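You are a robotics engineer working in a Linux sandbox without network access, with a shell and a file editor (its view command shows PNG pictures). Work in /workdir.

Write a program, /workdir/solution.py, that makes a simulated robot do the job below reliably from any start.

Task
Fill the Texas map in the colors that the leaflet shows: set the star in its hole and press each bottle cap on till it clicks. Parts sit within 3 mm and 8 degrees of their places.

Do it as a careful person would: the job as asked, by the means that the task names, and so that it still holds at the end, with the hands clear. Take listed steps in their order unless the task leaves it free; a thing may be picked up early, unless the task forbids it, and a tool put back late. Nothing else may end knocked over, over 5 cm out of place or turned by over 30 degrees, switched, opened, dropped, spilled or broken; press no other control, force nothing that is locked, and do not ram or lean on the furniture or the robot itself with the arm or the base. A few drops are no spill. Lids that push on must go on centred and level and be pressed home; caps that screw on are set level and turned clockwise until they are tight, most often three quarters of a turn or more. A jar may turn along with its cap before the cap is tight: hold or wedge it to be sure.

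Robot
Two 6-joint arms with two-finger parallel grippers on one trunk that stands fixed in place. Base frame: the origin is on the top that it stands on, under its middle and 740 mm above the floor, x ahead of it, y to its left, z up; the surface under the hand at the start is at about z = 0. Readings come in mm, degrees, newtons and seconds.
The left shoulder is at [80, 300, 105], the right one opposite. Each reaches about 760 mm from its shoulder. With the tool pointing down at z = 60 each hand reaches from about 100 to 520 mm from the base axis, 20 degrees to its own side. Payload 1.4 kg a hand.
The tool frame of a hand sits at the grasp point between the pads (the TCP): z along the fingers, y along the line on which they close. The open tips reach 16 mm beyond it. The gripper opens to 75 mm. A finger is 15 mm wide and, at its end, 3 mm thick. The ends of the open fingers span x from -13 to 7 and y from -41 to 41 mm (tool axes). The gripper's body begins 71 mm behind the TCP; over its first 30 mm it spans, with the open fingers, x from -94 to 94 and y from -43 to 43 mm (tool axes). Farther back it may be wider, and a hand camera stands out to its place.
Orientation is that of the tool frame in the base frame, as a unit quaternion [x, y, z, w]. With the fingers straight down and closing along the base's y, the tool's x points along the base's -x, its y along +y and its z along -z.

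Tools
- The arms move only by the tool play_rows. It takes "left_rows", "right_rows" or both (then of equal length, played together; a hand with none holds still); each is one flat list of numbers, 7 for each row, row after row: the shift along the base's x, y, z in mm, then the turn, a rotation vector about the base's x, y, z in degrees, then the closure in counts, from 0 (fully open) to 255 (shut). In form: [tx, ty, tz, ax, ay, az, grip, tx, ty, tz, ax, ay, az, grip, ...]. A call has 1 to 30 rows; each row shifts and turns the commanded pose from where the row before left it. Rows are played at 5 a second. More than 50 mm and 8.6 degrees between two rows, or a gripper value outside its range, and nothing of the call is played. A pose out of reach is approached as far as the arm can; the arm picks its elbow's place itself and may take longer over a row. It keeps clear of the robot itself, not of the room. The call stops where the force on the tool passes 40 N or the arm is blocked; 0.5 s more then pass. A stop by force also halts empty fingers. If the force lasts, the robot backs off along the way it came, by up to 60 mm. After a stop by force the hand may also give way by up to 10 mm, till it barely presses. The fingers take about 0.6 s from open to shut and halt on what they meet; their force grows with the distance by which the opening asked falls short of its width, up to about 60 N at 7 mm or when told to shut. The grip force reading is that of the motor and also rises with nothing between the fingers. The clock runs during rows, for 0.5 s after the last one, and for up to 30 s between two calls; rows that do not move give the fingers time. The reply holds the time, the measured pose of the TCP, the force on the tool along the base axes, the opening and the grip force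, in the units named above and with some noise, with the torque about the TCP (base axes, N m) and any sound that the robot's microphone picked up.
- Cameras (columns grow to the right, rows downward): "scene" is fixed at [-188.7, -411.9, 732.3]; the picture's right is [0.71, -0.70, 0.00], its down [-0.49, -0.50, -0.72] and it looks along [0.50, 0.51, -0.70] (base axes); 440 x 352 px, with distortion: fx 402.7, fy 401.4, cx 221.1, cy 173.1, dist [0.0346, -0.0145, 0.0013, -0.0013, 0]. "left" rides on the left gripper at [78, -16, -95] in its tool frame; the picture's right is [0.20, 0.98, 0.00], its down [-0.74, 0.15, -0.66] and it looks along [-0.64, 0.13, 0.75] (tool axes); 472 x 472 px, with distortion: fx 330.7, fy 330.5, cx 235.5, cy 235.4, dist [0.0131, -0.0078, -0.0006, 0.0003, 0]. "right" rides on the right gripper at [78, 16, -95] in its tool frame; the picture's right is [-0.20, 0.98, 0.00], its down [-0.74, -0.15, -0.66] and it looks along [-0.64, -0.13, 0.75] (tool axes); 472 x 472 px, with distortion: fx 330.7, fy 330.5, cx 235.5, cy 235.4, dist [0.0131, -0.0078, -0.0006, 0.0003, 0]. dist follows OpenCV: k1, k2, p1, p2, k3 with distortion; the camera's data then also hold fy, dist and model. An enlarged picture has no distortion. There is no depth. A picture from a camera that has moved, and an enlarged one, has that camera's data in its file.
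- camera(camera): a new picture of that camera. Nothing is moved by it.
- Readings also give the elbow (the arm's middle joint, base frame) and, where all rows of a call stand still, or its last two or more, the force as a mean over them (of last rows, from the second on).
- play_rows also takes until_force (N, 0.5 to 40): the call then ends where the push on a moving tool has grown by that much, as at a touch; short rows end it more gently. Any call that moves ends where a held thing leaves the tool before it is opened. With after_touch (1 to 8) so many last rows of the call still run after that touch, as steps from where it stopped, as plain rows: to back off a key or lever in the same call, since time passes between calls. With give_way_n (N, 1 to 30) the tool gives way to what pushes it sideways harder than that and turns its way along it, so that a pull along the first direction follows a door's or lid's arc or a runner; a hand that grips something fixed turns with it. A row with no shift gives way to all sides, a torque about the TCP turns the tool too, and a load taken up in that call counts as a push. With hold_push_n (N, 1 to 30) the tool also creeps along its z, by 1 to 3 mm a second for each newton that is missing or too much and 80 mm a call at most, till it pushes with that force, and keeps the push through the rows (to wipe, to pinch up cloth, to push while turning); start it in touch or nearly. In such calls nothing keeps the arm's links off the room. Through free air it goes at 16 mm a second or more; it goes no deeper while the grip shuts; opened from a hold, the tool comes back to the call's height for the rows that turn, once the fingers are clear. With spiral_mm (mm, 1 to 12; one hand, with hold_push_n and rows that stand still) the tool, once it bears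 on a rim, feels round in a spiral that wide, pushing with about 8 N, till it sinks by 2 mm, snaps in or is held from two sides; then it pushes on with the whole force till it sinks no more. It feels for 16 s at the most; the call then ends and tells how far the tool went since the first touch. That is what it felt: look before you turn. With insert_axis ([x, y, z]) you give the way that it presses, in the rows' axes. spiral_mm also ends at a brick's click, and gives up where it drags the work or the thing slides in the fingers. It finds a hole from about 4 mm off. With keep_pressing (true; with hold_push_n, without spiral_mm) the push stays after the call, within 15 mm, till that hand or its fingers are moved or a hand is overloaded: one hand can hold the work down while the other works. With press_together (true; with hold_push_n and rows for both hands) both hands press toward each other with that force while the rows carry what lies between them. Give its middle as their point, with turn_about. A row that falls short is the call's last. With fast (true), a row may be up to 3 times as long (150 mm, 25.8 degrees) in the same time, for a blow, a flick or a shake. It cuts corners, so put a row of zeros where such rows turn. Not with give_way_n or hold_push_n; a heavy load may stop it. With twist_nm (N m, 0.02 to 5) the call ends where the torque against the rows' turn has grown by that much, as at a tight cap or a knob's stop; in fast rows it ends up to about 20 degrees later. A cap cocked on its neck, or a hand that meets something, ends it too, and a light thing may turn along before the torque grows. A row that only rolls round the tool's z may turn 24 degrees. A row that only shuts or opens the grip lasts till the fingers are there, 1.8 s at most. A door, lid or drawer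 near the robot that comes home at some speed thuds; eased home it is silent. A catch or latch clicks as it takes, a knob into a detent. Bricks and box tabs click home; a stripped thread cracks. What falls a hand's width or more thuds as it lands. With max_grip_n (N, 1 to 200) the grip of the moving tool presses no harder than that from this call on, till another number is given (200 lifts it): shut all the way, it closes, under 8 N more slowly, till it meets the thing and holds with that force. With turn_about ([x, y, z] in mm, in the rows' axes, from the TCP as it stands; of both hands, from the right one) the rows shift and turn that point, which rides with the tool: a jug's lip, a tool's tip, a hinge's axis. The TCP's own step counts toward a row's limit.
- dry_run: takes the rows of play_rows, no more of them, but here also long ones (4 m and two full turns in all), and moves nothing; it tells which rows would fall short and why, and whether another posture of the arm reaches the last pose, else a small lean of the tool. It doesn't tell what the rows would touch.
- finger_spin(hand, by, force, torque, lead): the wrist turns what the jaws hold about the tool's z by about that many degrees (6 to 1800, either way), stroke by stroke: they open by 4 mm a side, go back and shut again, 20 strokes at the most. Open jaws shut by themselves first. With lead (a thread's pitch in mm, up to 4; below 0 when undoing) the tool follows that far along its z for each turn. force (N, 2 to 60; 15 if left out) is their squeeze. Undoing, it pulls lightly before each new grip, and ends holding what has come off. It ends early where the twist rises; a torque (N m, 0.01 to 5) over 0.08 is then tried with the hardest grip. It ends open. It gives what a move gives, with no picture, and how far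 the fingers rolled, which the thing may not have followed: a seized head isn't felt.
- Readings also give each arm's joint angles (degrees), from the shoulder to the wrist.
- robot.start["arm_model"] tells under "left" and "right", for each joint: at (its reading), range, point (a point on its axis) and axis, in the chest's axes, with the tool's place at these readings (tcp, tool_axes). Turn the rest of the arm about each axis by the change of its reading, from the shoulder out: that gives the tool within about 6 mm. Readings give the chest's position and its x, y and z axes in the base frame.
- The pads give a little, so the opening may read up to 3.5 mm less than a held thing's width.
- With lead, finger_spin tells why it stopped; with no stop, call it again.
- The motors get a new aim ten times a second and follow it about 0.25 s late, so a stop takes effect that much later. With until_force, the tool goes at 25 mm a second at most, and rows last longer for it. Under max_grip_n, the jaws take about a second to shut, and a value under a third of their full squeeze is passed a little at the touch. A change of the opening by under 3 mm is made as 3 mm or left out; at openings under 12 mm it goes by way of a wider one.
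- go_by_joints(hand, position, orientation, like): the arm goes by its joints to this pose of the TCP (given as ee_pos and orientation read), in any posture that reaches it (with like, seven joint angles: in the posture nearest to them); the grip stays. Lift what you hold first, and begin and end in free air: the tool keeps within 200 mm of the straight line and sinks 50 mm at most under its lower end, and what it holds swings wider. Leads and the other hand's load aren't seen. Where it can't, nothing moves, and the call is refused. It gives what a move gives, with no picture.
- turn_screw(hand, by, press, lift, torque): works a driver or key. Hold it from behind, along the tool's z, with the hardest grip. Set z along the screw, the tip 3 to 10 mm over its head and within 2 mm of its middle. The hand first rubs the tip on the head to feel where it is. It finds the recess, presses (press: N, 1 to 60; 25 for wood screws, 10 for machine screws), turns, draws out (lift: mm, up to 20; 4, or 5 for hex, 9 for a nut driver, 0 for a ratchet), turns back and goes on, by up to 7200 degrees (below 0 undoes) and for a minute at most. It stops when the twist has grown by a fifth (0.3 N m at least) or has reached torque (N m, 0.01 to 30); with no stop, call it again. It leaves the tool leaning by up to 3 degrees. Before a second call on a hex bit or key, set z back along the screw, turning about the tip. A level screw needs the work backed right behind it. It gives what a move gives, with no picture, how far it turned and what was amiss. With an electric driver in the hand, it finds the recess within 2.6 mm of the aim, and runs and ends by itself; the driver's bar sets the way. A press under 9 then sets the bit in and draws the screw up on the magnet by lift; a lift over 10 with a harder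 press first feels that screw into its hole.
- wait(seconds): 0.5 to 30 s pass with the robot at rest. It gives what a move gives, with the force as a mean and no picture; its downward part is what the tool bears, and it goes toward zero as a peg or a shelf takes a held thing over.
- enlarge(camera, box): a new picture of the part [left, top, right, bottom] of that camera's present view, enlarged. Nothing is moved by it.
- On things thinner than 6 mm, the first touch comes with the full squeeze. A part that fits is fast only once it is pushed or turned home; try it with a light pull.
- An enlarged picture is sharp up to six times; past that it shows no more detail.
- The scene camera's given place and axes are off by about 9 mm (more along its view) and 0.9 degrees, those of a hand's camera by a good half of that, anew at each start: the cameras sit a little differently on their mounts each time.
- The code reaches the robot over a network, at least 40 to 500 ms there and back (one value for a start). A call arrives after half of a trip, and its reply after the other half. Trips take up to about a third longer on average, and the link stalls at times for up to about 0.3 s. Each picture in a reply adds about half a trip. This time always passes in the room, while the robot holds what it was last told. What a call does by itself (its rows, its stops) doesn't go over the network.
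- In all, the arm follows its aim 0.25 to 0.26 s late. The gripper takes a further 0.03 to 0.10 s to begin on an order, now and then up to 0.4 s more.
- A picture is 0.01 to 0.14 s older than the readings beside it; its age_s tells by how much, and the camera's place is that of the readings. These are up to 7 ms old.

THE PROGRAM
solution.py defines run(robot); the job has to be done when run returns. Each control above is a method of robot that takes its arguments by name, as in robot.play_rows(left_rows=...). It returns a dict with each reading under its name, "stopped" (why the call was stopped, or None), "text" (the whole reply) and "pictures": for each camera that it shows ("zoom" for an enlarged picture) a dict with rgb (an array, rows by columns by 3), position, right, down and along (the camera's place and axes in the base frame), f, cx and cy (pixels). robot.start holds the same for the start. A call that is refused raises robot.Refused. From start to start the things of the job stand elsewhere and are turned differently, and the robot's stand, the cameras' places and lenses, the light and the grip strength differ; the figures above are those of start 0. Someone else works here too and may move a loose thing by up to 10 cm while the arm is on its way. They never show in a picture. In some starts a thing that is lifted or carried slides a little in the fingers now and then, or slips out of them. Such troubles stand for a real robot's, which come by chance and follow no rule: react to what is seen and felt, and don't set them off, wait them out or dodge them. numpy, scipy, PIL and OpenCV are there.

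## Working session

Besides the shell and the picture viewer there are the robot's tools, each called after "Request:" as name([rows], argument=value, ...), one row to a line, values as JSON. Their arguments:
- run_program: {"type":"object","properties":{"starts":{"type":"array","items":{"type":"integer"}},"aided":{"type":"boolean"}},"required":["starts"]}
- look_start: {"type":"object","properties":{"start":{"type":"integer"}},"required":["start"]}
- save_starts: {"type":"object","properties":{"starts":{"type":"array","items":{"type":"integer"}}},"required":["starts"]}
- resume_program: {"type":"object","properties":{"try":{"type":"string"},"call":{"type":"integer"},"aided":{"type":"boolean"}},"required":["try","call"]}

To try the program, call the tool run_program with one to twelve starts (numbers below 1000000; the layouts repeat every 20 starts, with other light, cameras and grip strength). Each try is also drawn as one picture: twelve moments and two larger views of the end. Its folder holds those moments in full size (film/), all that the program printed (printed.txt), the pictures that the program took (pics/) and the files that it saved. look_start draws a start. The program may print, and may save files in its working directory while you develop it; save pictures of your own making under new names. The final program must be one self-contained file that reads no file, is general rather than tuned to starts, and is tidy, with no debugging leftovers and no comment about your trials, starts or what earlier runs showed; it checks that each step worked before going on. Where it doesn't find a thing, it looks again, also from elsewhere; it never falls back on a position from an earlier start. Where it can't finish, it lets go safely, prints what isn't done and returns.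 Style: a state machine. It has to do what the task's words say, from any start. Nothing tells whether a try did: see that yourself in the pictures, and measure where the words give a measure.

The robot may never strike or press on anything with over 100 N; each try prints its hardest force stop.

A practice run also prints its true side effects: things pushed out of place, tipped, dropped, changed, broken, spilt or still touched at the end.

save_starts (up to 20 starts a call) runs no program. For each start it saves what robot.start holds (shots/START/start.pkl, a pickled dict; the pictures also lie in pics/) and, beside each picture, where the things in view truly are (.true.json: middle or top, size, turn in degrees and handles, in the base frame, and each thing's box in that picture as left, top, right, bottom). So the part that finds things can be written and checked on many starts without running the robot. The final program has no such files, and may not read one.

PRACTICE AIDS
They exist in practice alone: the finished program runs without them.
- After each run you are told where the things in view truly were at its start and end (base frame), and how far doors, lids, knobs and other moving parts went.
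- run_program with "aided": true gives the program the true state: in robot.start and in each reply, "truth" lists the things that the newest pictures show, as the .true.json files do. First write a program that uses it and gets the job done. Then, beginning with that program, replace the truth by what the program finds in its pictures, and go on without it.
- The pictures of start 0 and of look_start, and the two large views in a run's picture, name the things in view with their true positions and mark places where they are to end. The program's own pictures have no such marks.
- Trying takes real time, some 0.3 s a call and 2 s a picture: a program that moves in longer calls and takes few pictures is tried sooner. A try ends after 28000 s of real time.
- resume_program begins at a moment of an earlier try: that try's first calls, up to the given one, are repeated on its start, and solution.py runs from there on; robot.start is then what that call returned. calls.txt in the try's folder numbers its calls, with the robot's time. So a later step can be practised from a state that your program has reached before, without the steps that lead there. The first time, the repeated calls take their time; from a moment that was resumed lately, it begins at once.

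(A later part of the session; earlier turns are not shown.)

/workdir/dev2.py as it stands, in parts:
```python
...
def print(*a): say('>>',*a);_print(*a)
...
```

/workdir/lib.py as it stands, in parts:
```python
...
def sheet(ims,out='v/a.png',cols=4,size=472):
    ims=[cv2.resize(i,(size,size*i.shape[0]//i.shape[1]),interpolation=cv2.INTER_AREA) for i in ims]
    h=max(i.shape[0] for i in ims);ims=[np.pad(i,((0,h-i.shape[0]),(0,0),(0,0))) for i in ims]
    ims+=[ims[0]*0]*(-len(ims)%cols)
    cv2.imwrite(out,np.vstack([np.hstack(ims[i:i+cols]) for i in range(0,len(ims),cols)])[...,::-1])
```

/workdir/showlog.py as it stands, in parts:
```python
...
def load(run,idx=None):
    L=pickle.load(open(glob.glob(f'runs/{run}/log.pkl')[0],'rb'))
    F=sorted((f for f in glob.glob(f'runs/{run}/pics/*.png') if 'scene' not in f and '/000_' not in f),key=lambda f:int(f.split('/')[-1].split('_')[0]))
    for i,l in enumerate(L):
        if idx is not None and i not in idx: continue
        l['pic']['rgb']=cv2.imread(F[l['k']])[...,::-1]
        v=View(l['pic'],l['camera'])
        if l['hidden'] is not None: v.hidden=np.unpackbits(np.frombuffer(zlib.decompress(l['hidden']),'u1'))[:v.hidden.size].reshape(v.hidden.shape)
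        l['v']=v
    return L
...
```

Request:
run_program(starts=[1000,1001,1002,1003,1004,1005,1006,1007,1008,1009])

```text
start 1000: the program ran to its end; ended at 577 s after 470 calls; force stops 0; side effects: none; picture: runs/029_start1000/film.png
truly, at the start (base frame, mm): texas map board middle [359.0, 4.0, 17.0], turned -87.0 degrees; lone star middle [419.0, -307.0, 16.0], turned -42.0 degrees; red crown cap middle [270.0, 335.0, 20.0], turned -90.0 degrees; blue crown cap middle [270.0, 283.0, 20.0], turned -90.0 degrees; white crown cap middle [270.0, 231.0, 20.0], turned -90.0 degrees; blue crown cap middle [322.0, 335.0, 20.0], turned -90.0 degrees; white crown cap middle [322.0, 283.0, 20.0], turned -90.0 degrees; blue crown cap middle [322.0, 231.0, 20.0], turned -90.0 degrees; red crown cap middle [374.0, 283.0, 20.0], turned -90.0 degrees; white crown cap middle [270.0, -201.0, 20.0], turned -90.0 degrees; blue crown cap middle [270.0, -253.0, 20.0], turned -90.0 degrees; red crown cap middle [270.0, -305.0, 20.0], turned -90.0 degrees; blue crown cap middle [322.0, -253.0, 20.0], turned -90.0 degrees; white crown cap middle [322.0, -305.0, 20.0], turned -90.0 degrees; green crown cap middle [374.0, 335.0, 20.0], turned -90.0 degrees; left peg board middle [322.0, 283.0, 10.0], turned -90.0 degrees
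truly, at the end (base frame, mm): texas map board middle [358.0, 4.0, 17.0], turned -87.0 degrees; lone star middle [351.0, -18.0, 29.0], turned -15.0 degrees; red crown cap middle [290.0, -34.0, 34.0], turned -153.0 degrees; blue crown cap middle [472.0, 46.0, 34.0], turned -117.0 degrees; white crown cap middle [412.0, -7.0, 34.0], turned -105.0 degrees; blue crown cap middle [347.0, 102.0, 34.0], turned -141.0 degrees; white crown cap middle [410.0, -55.0, 34.0], turned -130.0 degrees; blue crown cap middle [424.0, 43.0, 34.0], turned -118.0 degrees; red crown cap middle [245.0, -49.0, 34.0], turned -154.0 degrees; white crown cap middle [413.0, -103.0, 34.0], turned -84.0 degrees; blue crown cap middle [378.0, 44.0, 34.0], turned -57.0 degrees; red crown cap middle [327.0, -76.0, 34.0], turned -46.0 degrees; blue crown cap middle [334.0, 53.0, 34.0], turned -45.0 degrees; white crown cap middle [365.0, -117.0, 34.0], turned -57.0 degrees; green crown cap middle [374.0, 335.0, 20.0], turned -90.0 degrees; left peg board middle [322.0, 283.0, 10.0], turned -90.0 degrees
set: star 1 of 13
set: blue 2 of 13
set: blue 3 of 13
set: blue 4 of 13
set: blue 5 of 13
set: blue 6 of 13
set: white 7 of 13
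set: white 8 of 13
set: white 9 of 13
set: white 10 of 13
set: red 11 of 13
set: red 12 of 13
set: red 13 of 13
done: the star and all caps are set

start 1001: the program ran to its end; ended at 539 s after 436 calls; force stops 0; side effects: none; picture: runs/029_start1001/film.png
truly, at the start (base frame, mm): texas map board middle [345.0, -42.0, 17.0], turned -90.0 degrees; lone star middle [412.0, -251.0, 19.0], turned 138.0 degrees; red crown cap middle [277.0, 293.0, 20.0], turned -91.0 degrees; blue crown cap middle [276.0, 241.0, 20.0], turned -91.0 degrees; white crown cap middle [275.0, 189.0, 20.0], turned -91.0 degrees; blue crown cap middle [329.0, 292.0, 20.0], turned -91.0 degrees; white crown cap middle [328.0, 240.0, 20.0], turned -91.0 degrees; blue crown cap middle [327.0, 188.0, 20.0], turned -91.0 degrees; red crown cap middle [380.0, 239.0, 20.0], turned -91.0 degrees; white crown cap middle [270.0, -251.0, 20.0], turned -90.0 degrees; blue crown cap middle [270.0, -303.0, 20.0], turned -90.0 degrees; red crown cap middle [270.0, -355.0, 20.0], turned -90.0 degrees; blue crown cap middle [322.0, -303.0, 20.0], turned -90.0 degrees; white crown cap middle [322.0, -355.0, 20.0], turned -90.0 degrees; green crown cap middle [381.0, 291.0, 20.0], turned -91.0 degrees; green crown cap middle [322.0, -251.0, 20.0], turned -90.0 degrees
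truly, at the end (base frame, mm): texas map board middle [345.0, -41.0, 17.0], turned -90.0 degrees; lone star middle [337.0, -67.0, 29.0], turned -161.0 degrees; red crown cap middle [275.0, -76.0, 34.0], turned -157.0 degrees; blue crown cap middle [367.0, -2.0, 34.0], turned -123.0 degrees; white crown cap middle [398.0, -55.0, 34.0], turned -110.0 degrees; blue crown cap middle [338.0, 57.0, 34.0], turned -134.0 degrees; white crown cap middle [394.0, -103.0, 34.0], turned -135.0 degrees; blue crown cap middle [323.0, 9.0, 34.0], turned -110.0 degrees; red crown cap middle [229.0, -90.0, 34.0], turned -147.0 degrees; white crown cap middle [395.0, -151.0, 34.0], turned -73.0 degrees; blue crown cap middle [461.0, -5.0, 34.0], turned -47.0 degrees; red crown cap middle [310.0, -120.0, 34.0], turned -37.0 degrees; blue crown cap middle [413.0, -5.0, 34.0], turned -47.0 degrees; white crown cap middle [346.0, -162.0, 34.0], turned -49.0 degrees; right peg board middle [322.0, -303.0, 10.0], turned -90.0 degrees; left peg board middle [328.0, 240.0, 10.0], turned -91.0 degrees
set: star 1 of 13
set: blue 2 of 13
set: blue 3 of 13
set: blue 4 of 13
set: blue 5 of 13
set: blue 6 of 13
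set: white 7 of 13
set: white 8 of 13
set: white 9 of 13
set: white 10 of 13
set: red 11 of 13
set: red 12 of 13
set: red 13 of 13
done: the star and all caps are set

start 1002: the program ran to its end; ended at 546 s after 564 calls; force stops 0; side effects: none; picture: runs/029_start1002/film.png
truly, at the start (base frame, mm): texas map board middle [362.0, 3.0, 17.0], turned -92.0 degrees; lone star middle [376.0, -253.0, 22.0], turned -90.0 degrees; red crown cap middle [270.0, 335.0, 20.0], turned -90.0 degrees; blue crown cap middle [270.0, 283.0, 20.0], turned -90.0 degrees; white crown cap middle [270.0, 231.0, 20.0], turned -90.0 degrees; blue crown cap middle [322.0, 335.0, 20.0], turned -90.0 degrees; white crown cap middle [322.0, 283.0, 20.0], turned -90.0 degrees; blue crown cap middle [322.0, 231.0, 20.0], turned -90.0 degrees; red crown cap middle [374.0, 283.0, 20.0], turned -90.0 degrees; white crown cap middle [270.0, -201.0, 20.0], turned -90.0 degrees; blue crown cap middle [270.0, -253.0, 20.0], turned -90.0 degrees; red crown cap middle [270.0, -305.0, 20.0], turned -90.0 degrees; blue crown cap middle [322.0, -253.0, 20.0], turned -90.0 degrees; white crown cap middle [322.0, -305.0, 20.0], turned -90.0 degrees; green crown cap middle [374.0, 335.0, 20.0], turned -90.0 degrees; left peg board middle [322.0, 283.0, 10.0], turned -90.0 degrees
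truly, at the end (base frame, mm): texas map board middle [363.0, 3.0, 17.0], turned -93.0 degrees; lone star middle [354.0, -19.0, 29.0], turned -20.0 degrees; red crown cap middle [245.0, -39.0, 34.0], turned -169.0 degrees; blue crown cap middle [480.0, 32.0, 34.0], turned -121.0 degrees; white crown cap middle [415.0, -14.0, 34.0], turned -109.0 degrees; blue crown cap middle [361.0, 101.0, 34.0], turned -134.0 degrees; white crown cap middle [409.0, -62.0, 34.0], turned -134.0 degrees; blue crown cap middle [433.0, 35.0, 34.0], turned -110.0 degrees; red crown cap middle [291.0, -28.0, 34.0], turned -146.0 degrees; white crown cap middle [406.0, -109.0, 34.0], turned -87.0 degrees; blue crown cap middle [387.0, 41.0, 34.0], turned -50.0 degrees; red crown cap middle [323.0, -74.0, 34.0], turned -50.0 degrees; blue crown cap middle [343.0, 54.0, 34.0], turned -49.0 degrees; white crown cap middle [357.0, -118.0, 34.0], turned -62.0 degrees; left peg board middle [322.0, 283.0, 10.0], turned -90.0 degrees; right peg board middle [322.0, -253.0, 10.0], turned -90.0 degrees
set: star 1 of 13
set: blue 2 of 13
set: blue 3 of 13
set: blue 4 of 13
set: blue 5 of 13
set: blue 6 of 13
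set: white 7 of 13
set: white 8 of 13
setback in approach: the cap is not where it was
set: white 9 of 13
set: white 10 of 13
set: red 11 of 13
set: red 12 of 13
set: red 13 of 13
done: the star and all caps are set

start 1003: the program ran to its end; ended at 445 s after 420 calls; force stops 0; side effects: none; picture: runs/029_start1003/film.png
truly, at the start (base frame, mm): texas map board middle [250.0, -20.0, 17.0], turned -90.0 degrees; lone star middle [313.0, -234.0, 18.0], turned 21.0 degrees; red crown cap middle [170.0, 285.0, 20.0], turned -90.0 degrees; blue crown cap middle [170.0, 233.0, 20.0], turned -90.0 degrees; white crown cap middle [170.0, 181.0, 20.0], turned -90.0 degrees; blue crown cap middle [222.0, 285.0, 20.0], turned -90.0 degrees; white crown cap middle [222.0, 233.0, 20.0], turned -90.0 degrees; blue crown cap middle [222.0, 181.0, 20.0], turned -90.0 degrees; red crown cap middle [274.0, 233.0, 20.0], turned -90.0 degrees; white crown cap middle [170.0, -251.0, 20.0], turned -90.0 degrees; blue crown cap middle [170.0, -303.0, 20.0], turned -90.0 degrees; red crown cap middle [170.0, -355.0, 20.0], turned -90.0 degrees; blue crown cap middle [222.0, -303.0, 20.0], turned -90.0 degrees; white crown cap middle [222.0, -355.0, 20.0], turned -90.0 degrees; green crown cap middle [274.0, 285.0, 20.0], turned -90.0 degrees; green crown cap middle [222.0, -251.0, 20.0], turned -90.0 degrees
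truly, at the end (base frame, mm): texas map board middle [249.0, -20.0, 17.0], turned -90.0 degrees; lone star middle [239.0, -43.0, 29.0], turned 55.0 degrees; red crown cap middle [179.0, -54.0, 34.0], turned 122.0 degrees; blue crown cap middle [365.0, 16.0, 34.0], turned -132.0 degrees; white crown cap middle [302.0, -34.0, 34.0], turned -117.0 degrees; blue crown cap middle [242.0, 78.0, 34.0], turned -167.0 degrees; white crown cap middle [298.0, -82.0, 34.0], turned -143.0 degrees; blue crown cap middle [317.0, 16.0, 34.0], turned -107.0 degrees; red crown cap middle [133.0, -67.0, 34.0], turned -155.0 degrees; white crown cap middle [298.0, -130.0, 34.0], turned -47.0 degrees; blue crown cap middle [271.0, 19.0, 34.0], turned 85.0 degrees; red crown cap middle [213.0, -99.0, 34.0], turned 26.0 degrees; blue crown cap middle [227.0, 30.0, 34.0], turned -10.0 degrees; white crown cap middle [249.0, -141.0, 34.0], turned -21.0 degrees; green crown cap middle [274.0, 285.0, 20.0], turned -90.0 degrees; right peg board middle [222.0, -303.0, 10.0], turned -90.0 degrees
set: star 1 of 13
set: blue 2 of 13
set: blue 3 of 13
set: blue 4 of 13
set: blue 5 of 13
set: blue 6 of 13
set: white 7 of 13
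set: white 8 of 13
set: white 9 of 13
set: white 10 of 13
set: red 11 of 13
set: red 12 of 13
set: red 13 of 13
done: the star and all caps are set

start 1004: the program ran to its end; ended at 440 s after 482 calls; force stops 0; side effects: none; picture: runs/029_start1004/film.png
truly, at the start (base frame, mm): texas map board middle [364.0, 2.0, 17.0], turned -88.0 degrees; lone star middle [402.0, -264.0, 22.0], turned 128.0 degrees; red crown cap middle [275.0, 339.0, 20.0], turned -93.0 degrees; blue crown cap middle [273.0, 287.0, 20.0], turned -93.0 degrees; blue crown cap middle [327.0, 337.0, 20.0], turned -93.0 degrees; white crown cap middle [324.0, 285.0, 20.0], turned -93.0 degrees; blue crown cap middle [322.0, 233.0, 20.0], turned -93.0 degrees; red crown cap middle [376.0, 282.0, 20.0], turned -93.0 degrees; white crown cap middle [273.0, -212.0, 20.0], turned -84.0 degrees; blue crown cap middle [278.0, -263.0, 20.0], turned -84.0 degrees; red crown cap middle [283.0, -315.0, 20.0], turned -84.0 degrees; blue crown cap middle [330.0, -258.0, 20.0], turned -84.0 degrees; white crown cap middle [335.0, -310.0, 20.0], turned -84.0 degrees; green crown cap middle [379.0, 334.0, 20.0], turned -93.0 degrees; left peg board middle [324.0, 285.0, 10.0], turned -93.0 degrees; right peg board middle [330.0, -258.0, 10.0], turned -84.0 degrees
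truly, at the end (base frame, mm): texas map board middle [364.0, 2.0, 17.0], turned -88.0 degrees; lone star middle [357.0, -23.0, 29.0], turned -160.0 degrees; red crown cap middle [296.0, -34.0, 34.0], turned -156.0 degrees; blue crown cap middle [479.0, 41.0, 34.0], turned -121.0 degrees; white crown cap middle [418.0, -10.0, 34.0], turned -121.0 degrees; blue crown cap middle [355.0, 100.0, 34.0], turned -144.0 degrees; white crown cap middle [415.0, -58.0, 34.0], turned -142.0 degrees; blue crown cap middle [431.0, 40.0, 34.0], turned -121.0 degrees; red crown cap middle [250.0, -48.0, 34.0], turned -155.0 degrees; white crown cap middle [416.0, -106.0, 34.0], turned -75.0 degrees; blue crown cap middle [385.0, 42.0, 34.0], turned -40.0 degrees; red crown cap middle [331.0, -77.0, 34.0], turned -40.0 degrees; blue crown cap middle [341.0, 52.0, 34.0], turned -38.0 degrees; white crown cap middle [368.0, -119.0, 34.0], turned -56.0 degrees; green crown cap middle [379.0, 334.0, 20.0], turned -93.0 degrees; left peg board middle [324.0, 285.0, 10.0], turned -93.0 degrees
set: star 1 of 13
set: blue 2 of 13
set: blue 3 of 13
setback in align: the map is not where it was
set: blue 4 of 13
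set: blue 5 of 13
set: blue 6 of 13
set: white 7 of 13
set: white 8 of 13
set: white 9 of 13
set: white 10 of 13
set: red 11 of 13
set: red 12 of 13
set: red 13 of 13
done: the star and all caps are set

start 1005: the program ran to its end; ended at 481 s after 465 calls; force stops 0; side effects: none; picture: runs/029_start1005/film.png
truly, at the start (base frame, mm): texas map board middle [352.0, 1.0, 17.0], turned -89.0 degrees; lone star middle [399.0, -327.0, 22.0], turned -172.0 degrees; red crown cap middle [259.0, 331.0, 20.0], turned -85.0 degrees; blue crown cap middle [264.0, 279.0, 20.0], turned -85.0 degrees; white crown cap middle [269.0, 228.0, 20.0], turned -85.0 degrees; blue crown cap middle [311.0, 336.0, 20.0], turned -85.0 degrees; white crown cap middle [316.0, 284.0, 20.0], turned -85.0 degrees; blue crown cap middle [321.0, 232.0, 20.0], turned -85.0 degrees; red crown cap middle [368.0, 289.0, 20.0], turned -85.0 degrees; white crown cap middle [270.0, -201.0, 20.0], turned -90.0 degrees; blue crown cap middle [270.0, -253.0, 20.0], turned -90.0 degrees; red crown cap middle [270.0, -305.0, 20.0], turned -90.0 degrees; blue crown cap middle [322.0, -253.0, 20.0], turned -90.0 degrees; white crown cap middle [322.0, -305.0, 20.0], turned -90.0 degrees; green crown cap middle [363.0, 341.0, 20.0], turned -85.0 degrees; left peg board middle [316.0, 284.0, 10.0], turned -85.0 degrees
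truly, at the end (base frame, mm): texas map board middle [352.0, 1.0, 17.0], turned -89.0 degrees; lone star middle [347.0, -23.0, 29.0], turned -88.0 degrees; red crown cap middle [237.0, -50.0, 34.0], turned -160.0 degrees; blue crown cap middle [343.0, 98.0, 34.0], turned -113.0 degrees; white crown cap middle [402.0, -60.0, 34.0], turned -101.0 degrees; blue crown cap middle [467.0, 39.0, 34.0], turned -121.0 degrees; white crown cap middle [406.0, -12.0, 34.0], turned -89.0 degrees; blue crown cap middle [419.0, 38.0, 34.0], turned -112.0 degrees; red crown cap middle [283.0, -36.0, 34.0], turned -138.0 degrees; white crown cap middle [404.0, -108.0, 34.0], turned -82.0 degrees; blue crown cap middle [373.0, 40.0, 34.0], turned -59.0 degrees; red crown cap middle [318.0, -79.0, 34.0], turned -48.0 degrees; blue crown cap middle [329.0, 50.0, 34.0], turned -44.0 degrees; white crown cap middle [355.0, -120.0, 34.0], turned -58.0 degrees; green crown cap middle [363.0, 341.0, 20.0], turned -85.0 degrees; left peg board middle [316.0, 284.0, 10.0], turned -85.0 degrees
set: star 1 of 13
set: blue 2 of 13
set: blue 3 of 13
set: blue 4 of 13
set: blue 5 of 13
set: blue 6 of 13
set: white 7 of 13
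set: white 8 of 13
set: white 9 of 13
set: white 10 of 13
set: red 11 of 13
set: red 12 of 13
set: red 13 of 13
done: the star and all caps are set

start 1006: the program ran to its end; ended at 439 s after 415 calls; force stops 0; side effects: none; picture: runs/029_start1006/film.png
truly, at the start (base frame, mm): texas map board middle [305.0, -13.0, 17.0], turned 91.0 degrees; lone star middle [340.0, -354.0, 22.0], turned -138.0 degrees; red crown cap middle [220.0, 285.0, 20.0], turned -90.0 degrees; blue crown cap middle [220.0, 233.0, 20.0], turned -90.0 degrees; white crown cap middle [220.0, 181.0, 20.0], turned -90.0 degrees; blue crown cap middle [272.0, 285.0, 20.0], turned -90.0 degrees; white crown cap middle [272.0, 233.0, 20.0], turned -90.0 degrees; blue crown cap middle [272.0, 181.0, 20.0], turned -90.0 degrees; red crown cap middle [324.0, 233.0, 20.0], turned -90.0 degrees; white crown cap middle [220.0, -251.0, 20.0], turned -90.0 degrees; blue crown cap middle [220.0, -303.0, 20.0], turned -90.0 degrees; red crown cap middle [220.0, -355.0, 20.0], turned -90.0 degrees; blue crown cap middle [272.0, -303.0, 20.0], turned -90.0 degrees; white crown cap middle [272.0, -355.0, 20.0], turned -90.0 degrees; green crown cap middle [324.0, 285.0, 20.0], turned -90.0 degrees; green crown cap middle [272.0, -251.0, 20.0], turned -90.0 degrees
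truly, at the end (base frame, mm): texas map board middle [249.0, -27.0, 17.0], turned 92.0 degrees; lone star middle [259.0, -2.0, 29.0], turned -52.0 degrees; red crown cap middle [282.0, 53.0, 34.0], turned -155.0 degrees; blue crown cap middle [135.0, -67.0, 34.0], turned -155.0 degrees; white crown cap middle [196.0, 81.0, 34.0], turned -120.0 degrees; blue crown cap middle [229.0, -67.0, 34.0], turned -154.0 degrees; white crown cap middle [244.0, 94.0, 34.0], turned -117.0 degrees; blue crown cap middle [183.0, -65.0, 34.0], turned -142.0 degrees; red crown cap middle [363.0, 26.0, 34.0], turned -120.0 degrees; white crown cap middle [195.0, -15.0, 34.0], turned -22.0 degrees; blue crown cap middle [273.0, -76.0, 34.0], turned -21.0 degrees; red crown cap middle [318.0, 11.0, 34.0], turned 0.0 degrees; blue crown cap middle [260.0, -124.0, 34.0], turned -46.0 degrees; white crown cap middle [198.0, 33.0, 34.0], turned -10.0 degrees; green crown cap middle [324.0, 285.0, 20.0], turned -90.0 degrees; right peg board middle [272.0, -303.0, 10.0], turned -90.0 degrees
set: star 1 of 13
set: blue 2 of 13
set: blue 3 of 13
set: blue 4 of 13
set: blue 5 of 13
set: blue 6 of 13
set: white 7 of 13
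set: white 8 of 13
set: white 9 of 13
set: white 10 of 13
set: red 11 of 13
set: red 12 of 13
set: red 13 of 13
done: the star and all caps are set

start 1007: the program ran to its end; ended at 417 s after 452 calls; force stops 0; side effects: none; picture: runs/029_start1007/film.png
truly, at the start (base frame, mm): texas map board middle [344.0, 7.0, 17.0], turned -93.0 degrees; lone star middle [382.0, -219.0, 22.0], turned 158.0 degrees; red crown cap middle [270.0, 335.0, 20.0], turned -90.0 degrees; blue crown cap middle [270.0, 283.0, 20.0], turned -90.0 degrees; white crown cap middle [270.0, 231.0, 20.0], turned -90.0 degrees; blue crown cap middle [322.0, 335.0, 20.0], turned -90.0 degrees; white crown cap middle [322.0, 283.0, 20.0], turned -90.0 degrees; blue crown cap middle [322.0, 231.0, 20.0], turned -90.0 degrees; red crown cap middle [374.0, 283.0, 20.0], turned -90.0 degrees; white crown cap middle [274.0, -202.0, 20.0], turned -92.0 degrees; blue crown cap middle [272.0, -254.0, 20.0], turned -92.0 degrees; red crown cap middle [271.0, -306.0, 20.0], turned -92.0 degrees; blue crown cap middle [324.0, -256.0, 20.0], turned -92.0 degrees; white crown cap middle [323.0, -308.0, 20.0], turned -92.0 degrees; green crown cap middle [374.0, 335.0, 20.0], turned -90.0 degrees; left peg board middle [322.0, 283.0, 10.0], turned -90.0 degrees
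truly, at the end (base frame, mm): texas map board middle [344.0, 7.0, 17.0], turned -93.0 degrees; lone star middle [335.0, -18.0, 29.0], turned -165.0 degrees; red crown cap middle [273.0, -24.0, 34.0], turned -158.0 degrees; blue crown cap middle [414.0, 39.0, 34.0], turned -122.0 degrees; white crown cap middle [397.0, -10.0, 34.0], turned -110.0 degrees; blue crown cap middle [462.0, 37.0, 34.0], turned -134.0 degrees; white crown cap middle [390.0, -57.0, 34.0], turned -135.0 degrees; blue crown cap middle [343.0, 105.0, 34.0], turned -111.0 degrees; red crown cap middle [226.0, -34.0, 34.0], turned -160.0 degrees; white crown cap middle [387.0, -105.0, 34.0], turned -92.0 degrees; blue crown cap middle [368.0, 45.0, 34.0], turned -51.0 degrees; red crown cap middle [305.0, -70.0, 34.0], turned -50.0 degrees; white crown cap middle [338.0, -114.0, 34.0], turned -52.0 degrees; green crown cap middle [374.0, 335.0, 20.0], turned -90.0 degrees; left peg board middle [322.0, 283.0, 10.0], turned -90.0 degrees; right peg board middle [324.0, -256.0, 10.0], turned -92.0 degrees
set: star 1 of 13
set: blue 2 of 13
set: blue 3 of 13
set: blue 4 of 13
set: blue 5 of 13
set: blue 6 of 13
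set: white 7 of 13
set: white 8 of 13
set: white 9 of 13
set: white 10 of 13
set: red 11 of 13
set: red 12 of 13
set: red 13 of 13
done: the star and all caps are set

start 1008: the program ran to its end; ended at 433 s after 437 calls; force stops 0; side effects: none; picture: runs/029_start1008/film.png
truly, at the start (base frame, mm): texas map board middle [305.0, -23.0, 17.0], turned -94.0 degrees; lone star middle [338.0, -379.0, 22.0], turned -160.0 degrees; red crown cap middle [220.0, 285.0, 20.0], turned -90.0 degrees; blue crown cap middle [220.0, 233.0, 20.0], turned -90.0 degrees; white crown cap middle [220.0, 181.0, 20.0], turned -90.0 degrees; blue crown cap middle [272.0, 285.0, 20.0], turned -90.0 degrees; white crown cap middle [272.0, 233.0, 20.0], turned -90.0 degrees; blue crown cap middle [272.0, 181.0, 20.0], turned -90.0 degrees; red crown cap middle [324.0, 233.0, 20.0], turned -90.0 degrees; blue crown cap middle [220.0, -303.0, 20.0], turned -90.0 degrees; red crown cap middle [220.0, -355.0, 20.0], turned -90.0 degrees; blue crown cap middle [272.0, -303.0, 20.0], turned -90.0 degrees; white crown cap middle [272.0, -355.0, 20.0], turned -90.0 degrees; green crown cap middle [324.0, 285.0, 20.0], turned -90.0 degrees; right peg board middle [272.0, -303.0, 10.0], turned -90.0 degrees; left peg board middle [272.0, 233.0, 10.0], turned -90.0 degrees
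truly, at the end (base frame, mm): texas map board middle [306.0, -23.0, 17.0], turned -94.0 degrees; lone star middle [298.0, -46.0, 29.0], turned -94.0 degrees; red crown cap middle [233.0, -53.0, 34.0], turned -159.0 degrees; blue crown cap middle [424.0, 4.0, 34.0], turned -123.0 degrees; white crown cap middle [358.0, -41.0, 34.0], turned -100.0 degrees; blue crown cap middle [306.0, 75.0, 34.0], turned -135.0 degrees; white crown cap middle [350.0, -88.0, 34.0], turned -135.0 degrees; blue crown cap middle [287.0, 28.0, 34.0], turned -110.0 degrees; red crown cap middle [187.0, -63.0, 34.0], turned -148.0 degrees; white crown cap middle [347.0, -136.0, 34.0], turned -64.0 degrees; blue crown cap middle [376.0, 8.0, 34.0], turned -25.0 degrees; red crown cap middle [264.0, -99.0, 34.0], turned -17.0 degrees; blue crown cap middle [330.0, 14.0, 34.0], turned -39.0 degrees; green crown cap middle [324.0, 285.0, 20.0], turned -90.0 degrees; right peg board middle [272.0, -303.0, 10.0], turned -90.0 degrees; left peg board middle [272.0, 233.0, 10.0], turned -90.0 degrees
set: star 1 of 13
set: blue 2 of 13
set: blue 3 of 13
set: blue 4 of 13
set: blue 5 of 13
set: blue 6 of 13
set: white 7 of 13
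set: white 8 of 13
set: white 9 of 13
set: white 10 of 13
set: red 11 of 13
set: red 12 of 13
set: red 13 of 13
done: the star and all caps are set

start 1009: the program ran to its end; ended at 505 s after 510 calls; force stops 0; side effects: none; picture: runs/029_start1009/film.png
truly, at the start (base frame, mm): texas map board middle [345.0, 13.0, 17.0], turned -90.0 degrees; lone star middle [383.0, -196.0, 22.0], turned 12.0 degrees; red crown cap middle [279.0, 337.0, 20.0], turned -99.0 degrees; blue crown cap middle [271.0, 286.0, 20.0], turned -99.0 degrees; white crown cap middle [263.0, 234.0, 20.0], turned -99.0 degrees; blue crown cap middle [330.0, 329.0, 20.0], turned -99.0 degrees; white crown cap middle [323.0, 278.0, 20.0], turned -99.0 degrees; blue crown cap middle [315.0, 226.0, 20.0], turned -99.0 degrees; red crown cap middle [374.0, 270.0, 20.0], turned -99.0 degrees; white crown cap middle [270.0, -201.0, 20.0], turned -90.0 degrees; blue crown cap middle [270.0, -253.0, 20.0], turned -90.0 degrees; red crown cap middle [270.0, -305.0, 20.0], turned -90.0 degrees; blue crown cap middle [322.0, -253.0, 20.0], turned -90.0 degrees; white crown cap middle [322.0, -305.0, 20.0], turned -90.0 degrees; green crown cap middle [382.0, 321.0, 20.0], turned -99.0 degrees; left peg board middle [323.0, 278.0, 10.0], turned -99.0 degrees
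truly, at the end (base frame, mm): texas map board middle [346.0, 14.0, 17.0], turned -90.0 degrees; lone star middle [336.0, -8.0, 29.0], turned 54.0 degrees; red crown cap middle [230.0, -35.0, 34.0], turned -165.0 degrees; blue crown cap middle [414.0, 49.0, 34.0], turned -129.0 degrees; white crown cap middle [399.0, 0.0, 34.0], turned -118.0 degrees; blue crown cap middle [339.0, 111.0, 34.0], turned -129.0 degrees; white crown cap middle [395.0, -48.0, 34.0], turned -141.0 degrees; blue crown cap middle [461.0, 50.0, 34.0], turned -119.0 degrees; red crown cap middle [276.0, -22.0, 34.0], turned -143.0 degrees; white crown cap middle [395.0, -96.0, 34.0], turned -87.0 degrees; blue crown cap middle [368.0, 53.0, 34.0], turned -49.0 degrees; red crown cap middle [311.0, -65.0, 34.0], turned -49.0 degrees; blue crown cap middle [323.0, 63.0, 34.0], turned -48.0 degrees; white crown cap middle [347.0, -107.0, 34.0], turned -60.0 degrees; right peg board middle [322.0, -253.0, 10.0], turned -90.0 degrees; left peg board middle [323.0, 278.0, 10.0], turned -99.0 degrees
set: star 1 of 13
set: blue 2 of 13
set: blue 3 of 13
set: blue 4 of 13
set: blue 5 of 13
set: blue 6 of 13
set: white 7 of 13
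set: white 8 of 13
set: white 9 of 13
set: white 10 of 13
set: red 11 of 13
set: red 12 of 13
set: red 13 of 13
done: the star and all caps are set
```

```bash
cd /workdir; ls runs/029_start1006 runs/029_start1006/film; ls runs/029_start1006/pics | wc -l; head -c 1500 runs/029_start1006/calls.txt; grep -n "MOVED\|map jump" runs/027_start26/trace.txt; grep -l "TRUTH MOVED texas" runs/0[12]*/trace.txt | head -40
```

```text
runs/029_start1006:
calls.txt
film
film.png
pics
printed.txt
solution.py

runs/029_start1006/film:
00_0s.png
01_18s.png
02_42s.png
03_69s.png
04_94s.png
05_119s.png
06_146s.png
07_182s.png
08_227s.png
09_296s.png
10_367s.png
11_439s.png
356
1 0.1 s camera
2 2.3 s play_rows
3 6.0 s play_rows
4 6.2 s camera
5 8.2 s play_rows
6 8.4 s camera
7 12.3 s play_rows
8 15.6 s play_rows
9 15.8 s camera
10 17.8 s play_rows
11 18.0 s camera
12 21.8 s play_rows
13 22.0 s camera
14 23.7 s play_rows
15 25.4 s play_rows
16 25.5 s camera
17 28.7 s play_rows
18 28.8 s camera
19 31.7 s play_rows
20 32.6 s play_rows
21 35.3 s play_rows
22 35.4 s camera
23 38.4 s play_rows
24 39.4 s play_rows
25 41.5 s play_rows
26 41.7 s enlarge
27 43.5 s play_rows
28 43.7 s enlarge
29 44.9 s play_rows
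30 45.9 s play_rows
31 47.0 s play_rows
32 47.1 s enlarge
33 48.3 s play_rows
34 48.5 s enlarge
35 50.5 s play_rows
36 52.4 s play_rows
37 56.0 s play_rows
38 56.2 s camera
39 56.5 s enlarge
40 58.1 s play_rows
41 58.2 s camera
42 58.5 s enlarge
43 60.1 s play_rows
44 60.3 s camera
45 60.5 s enlarge
46 61.7 s play_rows
47 63.2 s play_rows
48 63.4 s camera
49 63.7 s enlarge
50 64.8 s play_rows
51 66.3 s play_rows
52 66.5 s camera
53 66.7 s enlarge
54 67.0 s camera
55 67.3 s enlarge
56 68.7 s play_rows
57 68.8 s camera
58 69.2 s enlarge
59 70.3 s play_rows
60 71.8 s play_rows
61 72.0 s camera
62 72.3 s enlarge
63 73.5 s play_rows
64 77.6 s play_rows
65 77.8 s enlarge
66 79.7 s play_rows
67 79.9 s enlarge
68 81.1 s play_rows
69 81.2 s enlarge
70 82.8 s play_rows
71 84.5 s play_rows
72 87.4 s play_rows
73 87.5 s camera
74 87.8 s enlarge
75 89.2 s play_rows
76 90.3 s play_rows
77 90.4 s camera
78 90.7 s enlarge
79 92.3 s play_rows
80 92.5 s camera
81 92.8 s4:       map jump [284.8   6.   90.4] [303.3 -11.5  89.9]
5:       TRUTH MOVED texas map board [305. -13.  17.  91.] [260.  -8.  17.  90.]
7:       map jump [303.3 -11.5  89.9] [257.2  -8.   88.7]
runs/020_start1/trace.txt
runs/020_start4/trace.txt
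runs/022_start17/trace.txt
runs/022_start19/trace.txt
runs/023_start3/trace.txt
runs/023_start7/trace.txt
runs/024_start32/trace.txt
runs/025_start32/trace.txt
runs/027_start26/trace.txt
```

View /workdir/runs/029_start1006/film.png

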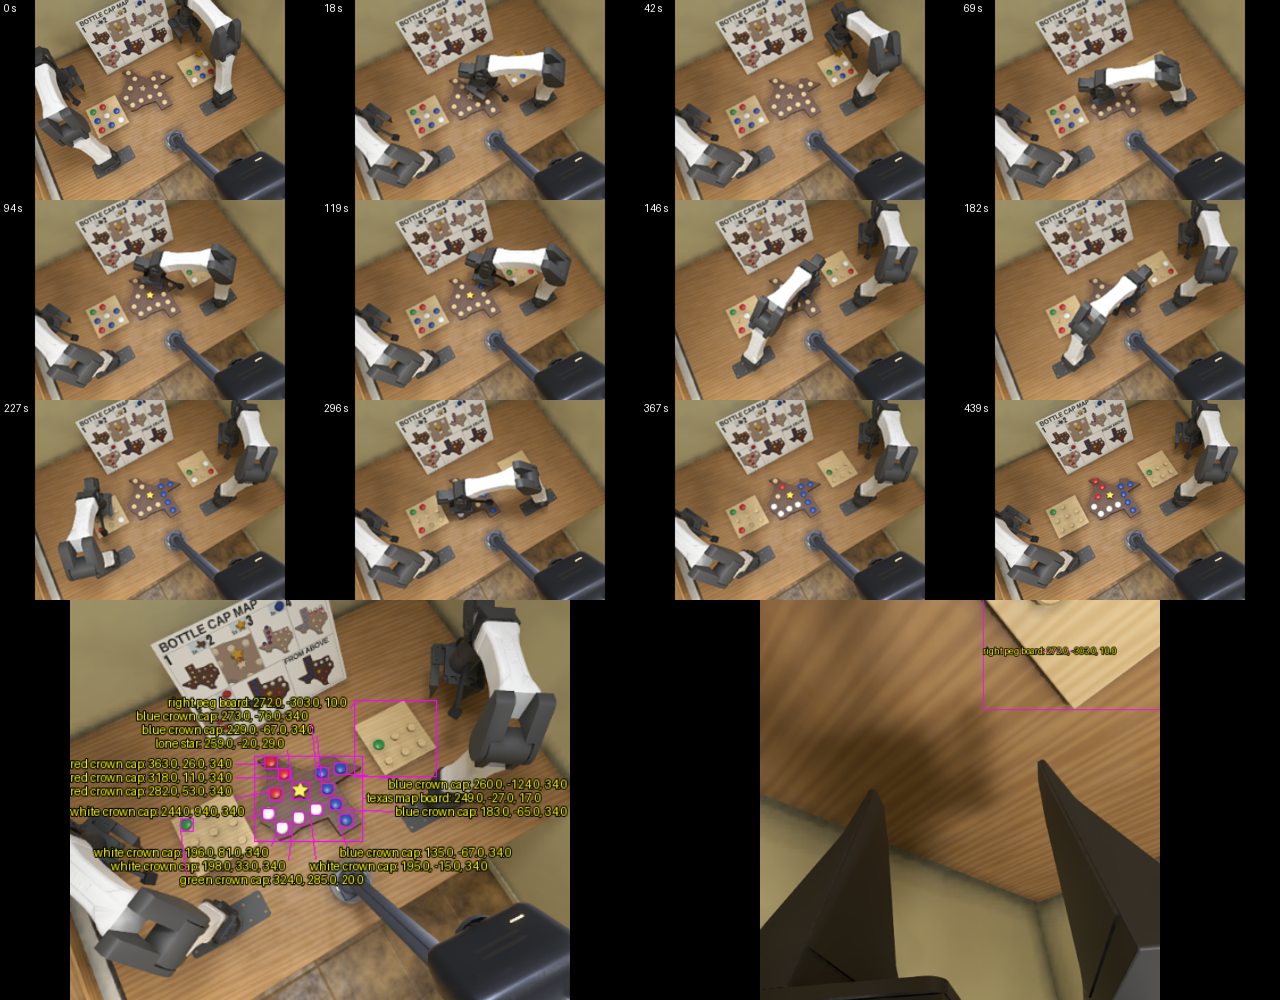

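```bash
cd /workdir && ls runs/029_start1006/pics | head -16; python3 - <<'E'
from lib import *
ims=[]
for f in sorted(glob.glob('runs/029_start1006/pics/*.png'),key=lambda f:int(f.split('/')[-1].split('_')[0]))[:8]:
    j=json.load(open(f[:-4]+'.json'));print(f.split('/')[-1],j.get('position'))
    im=cv2.imread(f)[...,::-1].copy();cv2.putText(im,f.split('/')[-1],(4,16),0,.55,(255,255,0),1);ims.append(im)
sheet(ims,cols=4,size=300,out='v/b.png')
ims=[]
for s in range(1000,1010):
    f=sorted(glob.glob(f'runs/029_start{s}/film/*.png'))[-1];im=cv2.imread(f)[...,::-1].copy();cv2.putText(im,str(s),(4,16),0,.55,(255,255,0),1);ims.append(im)
print(ims[0].shape)
sheet(ims,cols=4,size=440)
E
```

```text
000_left.json
000_left.png
000_right.json
000_right.png
000_scene.json
000_scene.png
001_scene.json
001_scene.png
005_left.json
005_left.png
007_left.json
007_left.png
011_right.json
011_right.png
014_right.json
014_right.png
000_scene.png [-10.1, 93.0, 967.4]
000_left.png [319.5, 281.3, 228.1]
000_right.png [322.4, -281.6, 224.6]
001_scene.png [-10.1, 93.0, 967.4]
005_left.png [221.2, 76.2, 207.2]
007_left.png [187.3, 57.9, 178.3]
011_right.png [168.9, -121.0, 218.2]
014_right.png [131.0, -97.2, 179.1]
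(400, 640, 3)
```

View /workdir/v/b.png

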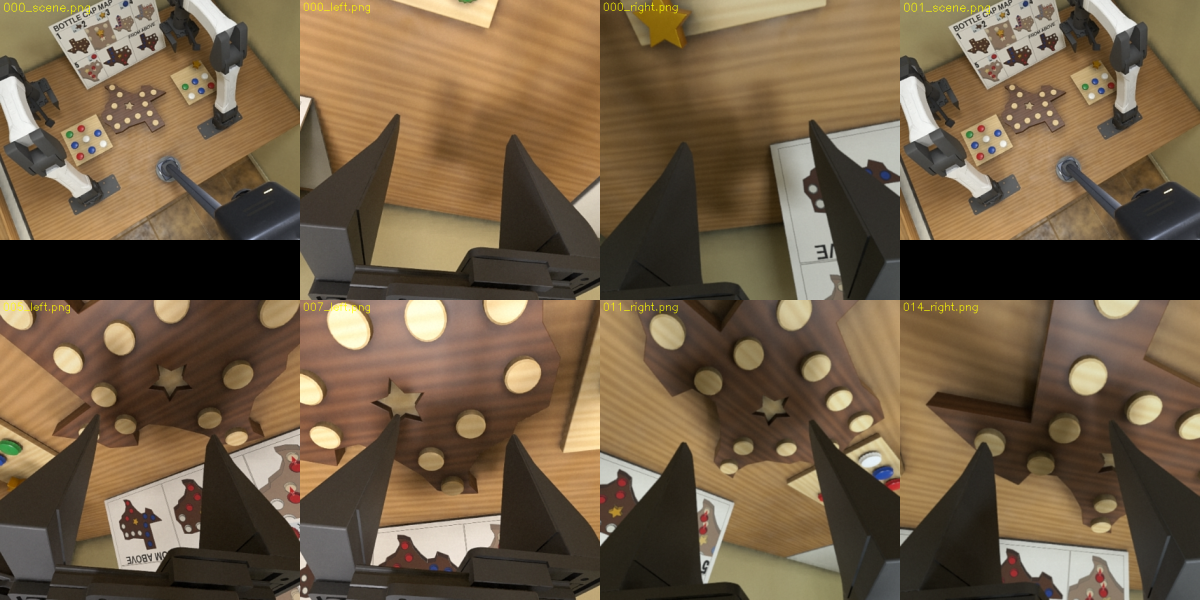

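View /workdir/v/a.png

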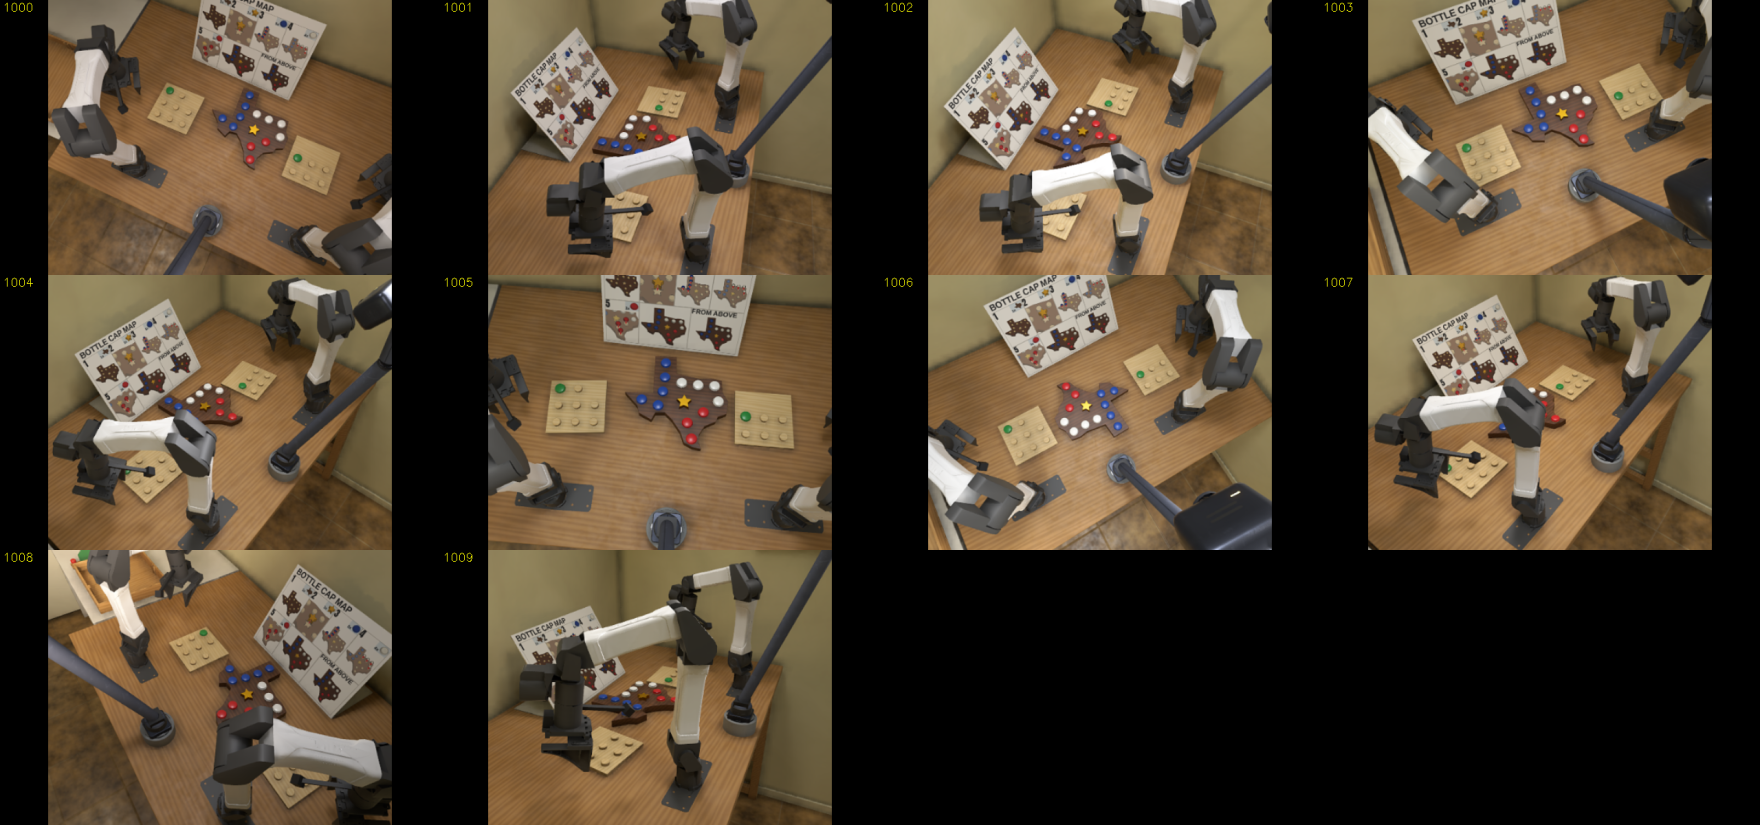

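```bash
cd /workdir && cat > pics.py <<'E'
from lib import *
import sys
def files(run): return sorted(glob.glob(f'runs/{run}/pics/*.png'),key=lambda f:int(f.split('/')[-1].split('_')[0]))
def lab(f,t=''):
    im=cv2.imread(f)[...,::-1].copy();cv2.putText(im,t+f.split('/')[-1],(4,16),0,.55,(255,255,0),1);return im
E
python3 - <<'E'
from pics import *
ims=[]
for s in (1007,1008):
    F=[f for f in files(f'029_start{s}') if 'zoom' not in f and 'scene' not in f]
    ims+=[lab(f,str(s)+' ') for f in F[-4:]]
sheet(ims,cols=4,size=400)
for s in (1002,1004):
    print(s,' '.join(f.split('/')[-1][:-4].split('_')[0]+f.split('_')[-1][0] for f in files(f'029_start{s}')))
E
```

```text
1002 000s 000l 000r 001s 005l 007l 011r 014r 016s 019r 022r 024r 027r 029r 031r 034r 036r 038r 041r 043r 048l 053z 055z 060z 065r 066z 071r 072z 076r 077z 080r 081z 084r 085z 089r 090z 093r 094z 095r 096z 098r 099z 103r 104z 108z 110z 113z 118r 119z 124r 125z 129r 130z 133r 134z 140r 141z 145z 147z 151z 156r 157z 161r 162z 166r 167z 172r 173z 175r 176z 182r 183z 188z 190z 194z 198z 203l 204z 208l 209z 212l 213z 216l 217z 220l 221z 228l 229z 232z 234z 239z 243z 247z 252l 253z 257l 258z 262l 263z 265l 266z 272l 273z 276z 278z 280z 285l 286z 290l 291z 293l 294z 300l 301z 304z 306z 310z 315l 316z 320l 321z 325l 326z 330l 331z 333l 334z 341l 342z 345z 347z 351z 356l 357z 361l 362z 366l 367z 371l 372z 375l 376z 379l 380z 387l 388z 393z 396r 398s 400r 402r 404r 406r 408r 410r 415l 418r 420r 422r 424r 426r 428r 430r 433r 435r 437r 439r 441r 443r 445r 447r 450r 453l 455l 459z 461z 464z 468r 469z 473r 474z 476r 477z 482r 483z 486z 488z 491z 495r 496z 500r 501z 503r 504z 506r 507z 513r 514z 517z 520z 523z 527r 528z 532r 533z 535r 536z 541r 542z 547z 549z 553z 557l 558z 562l 563z 566l 567z 569l 570z 575l 576z 580z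 582z 586z 590l 591z 594l 595z 597l 598z 603l 604z 606s
1004 000s 000l 000r 001s 005l 007l 011r 014r 016s 019r 021r 026l 031z 034z 036z 038z 040z 045r 046z 049r 050z 053r 054z 056r 057z 061r 062z 065r 066z 070r 071z 074r 075z 079r 080z 083r 084z 088r 089z 090r 091z 093r 094z 098r 099z 102z 105z 108z 113r 114z 119r 120z 122r 123z 130r 131z 135z 137z 141z 146r 147z 152r 153z 155r 156z 162r 163z 168z 170z 173z 178l 182l 184l 185z 189l 190z 193l 194z 197l 198z 205l 206z 210z 212z 214z 219l 220z 224l 225z 229l 230z 235l 236z 238l 239z 244l 245z 249z 251z 255z 260l 261z 265l 266z 270l 271z 273l 274z 280l 281z 284z 286z 290z 295l 296z 300l 301z 305l 306z 309l 310z 315l 316z 318z 320z 322z 326z 330l 331z 335l 336z 341l 342z 344l 345z 347l 348z 353l 354z 359z 361z 363z 367z 371r 372z 377r 378z 382r 383z 385r 386z 391r 392z 395z 397z 399z 404r 405z 408r 409z 411r 412z 414r 415z 418r 419z 424r 425z 429z 431z 434z 438r 439z 442r 443z 445r 446z 452r 453z 457z 459z 461z 465l 466z 470l 471z 473l 474z 479l 480z 483z 485z 489z 494l 495z 499l 500z 502l 503z 508l 509z 511s 514l 515z 517l 518z 520l 521z
```

View /workdir/v/a.png

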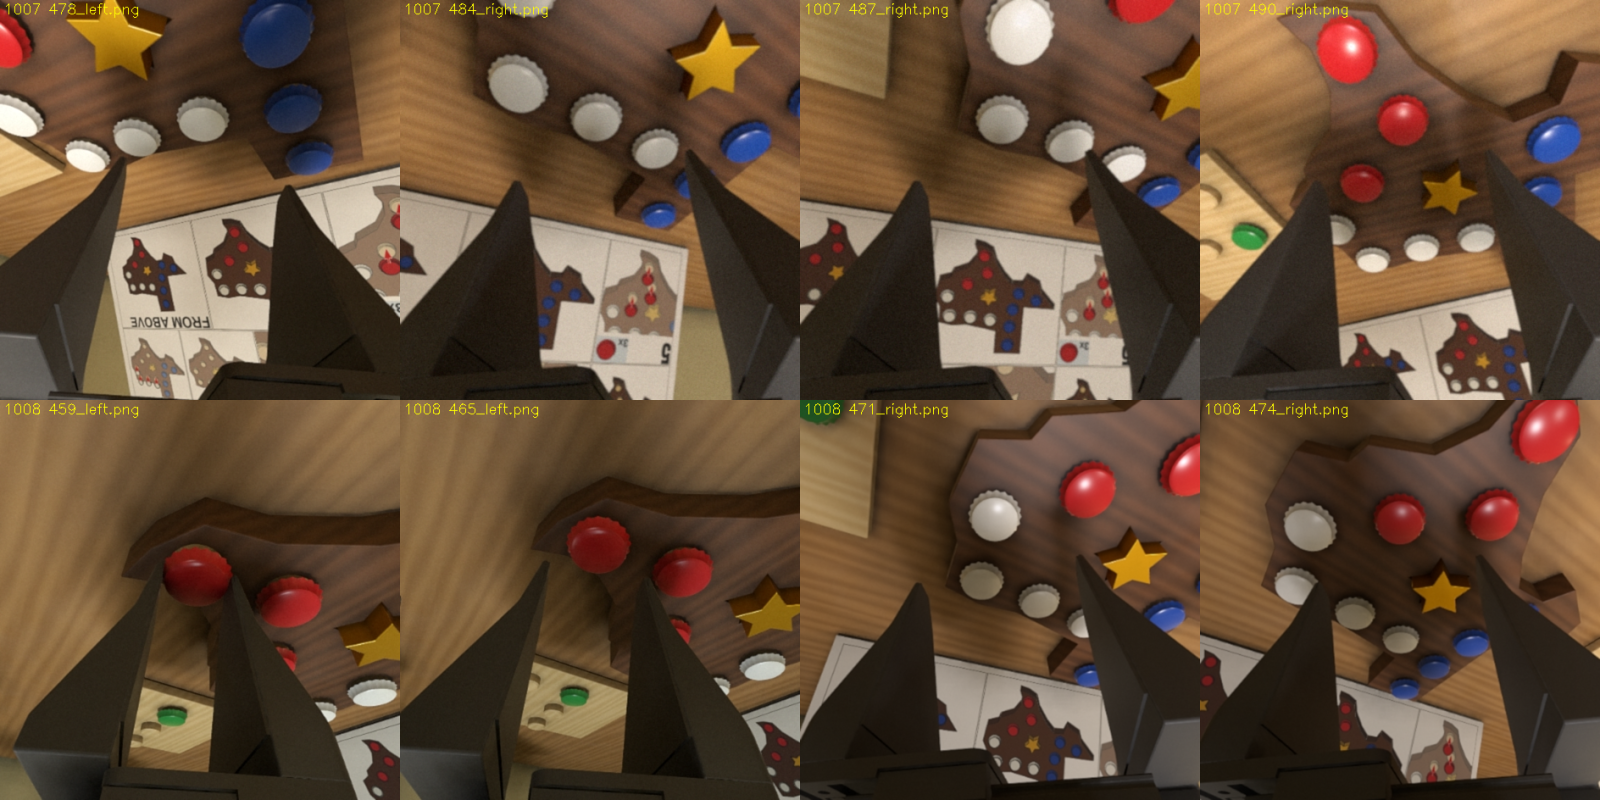

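```bash
cd /workdir && python3 - <<'E'
from pics import *
def g(s,n): return lab([f for f in files(f'029_start{s}') if f.split('/')[-1].startswith('%03d_'%n)][0],str(s)+' ')
sheet([g(1002,n) for n in (43,48,393,396,453,455,459,461)]+[g(1004,n) for n in (173,178,182,184)],cols=4,size=400)
E
```

```text
(no output)
```

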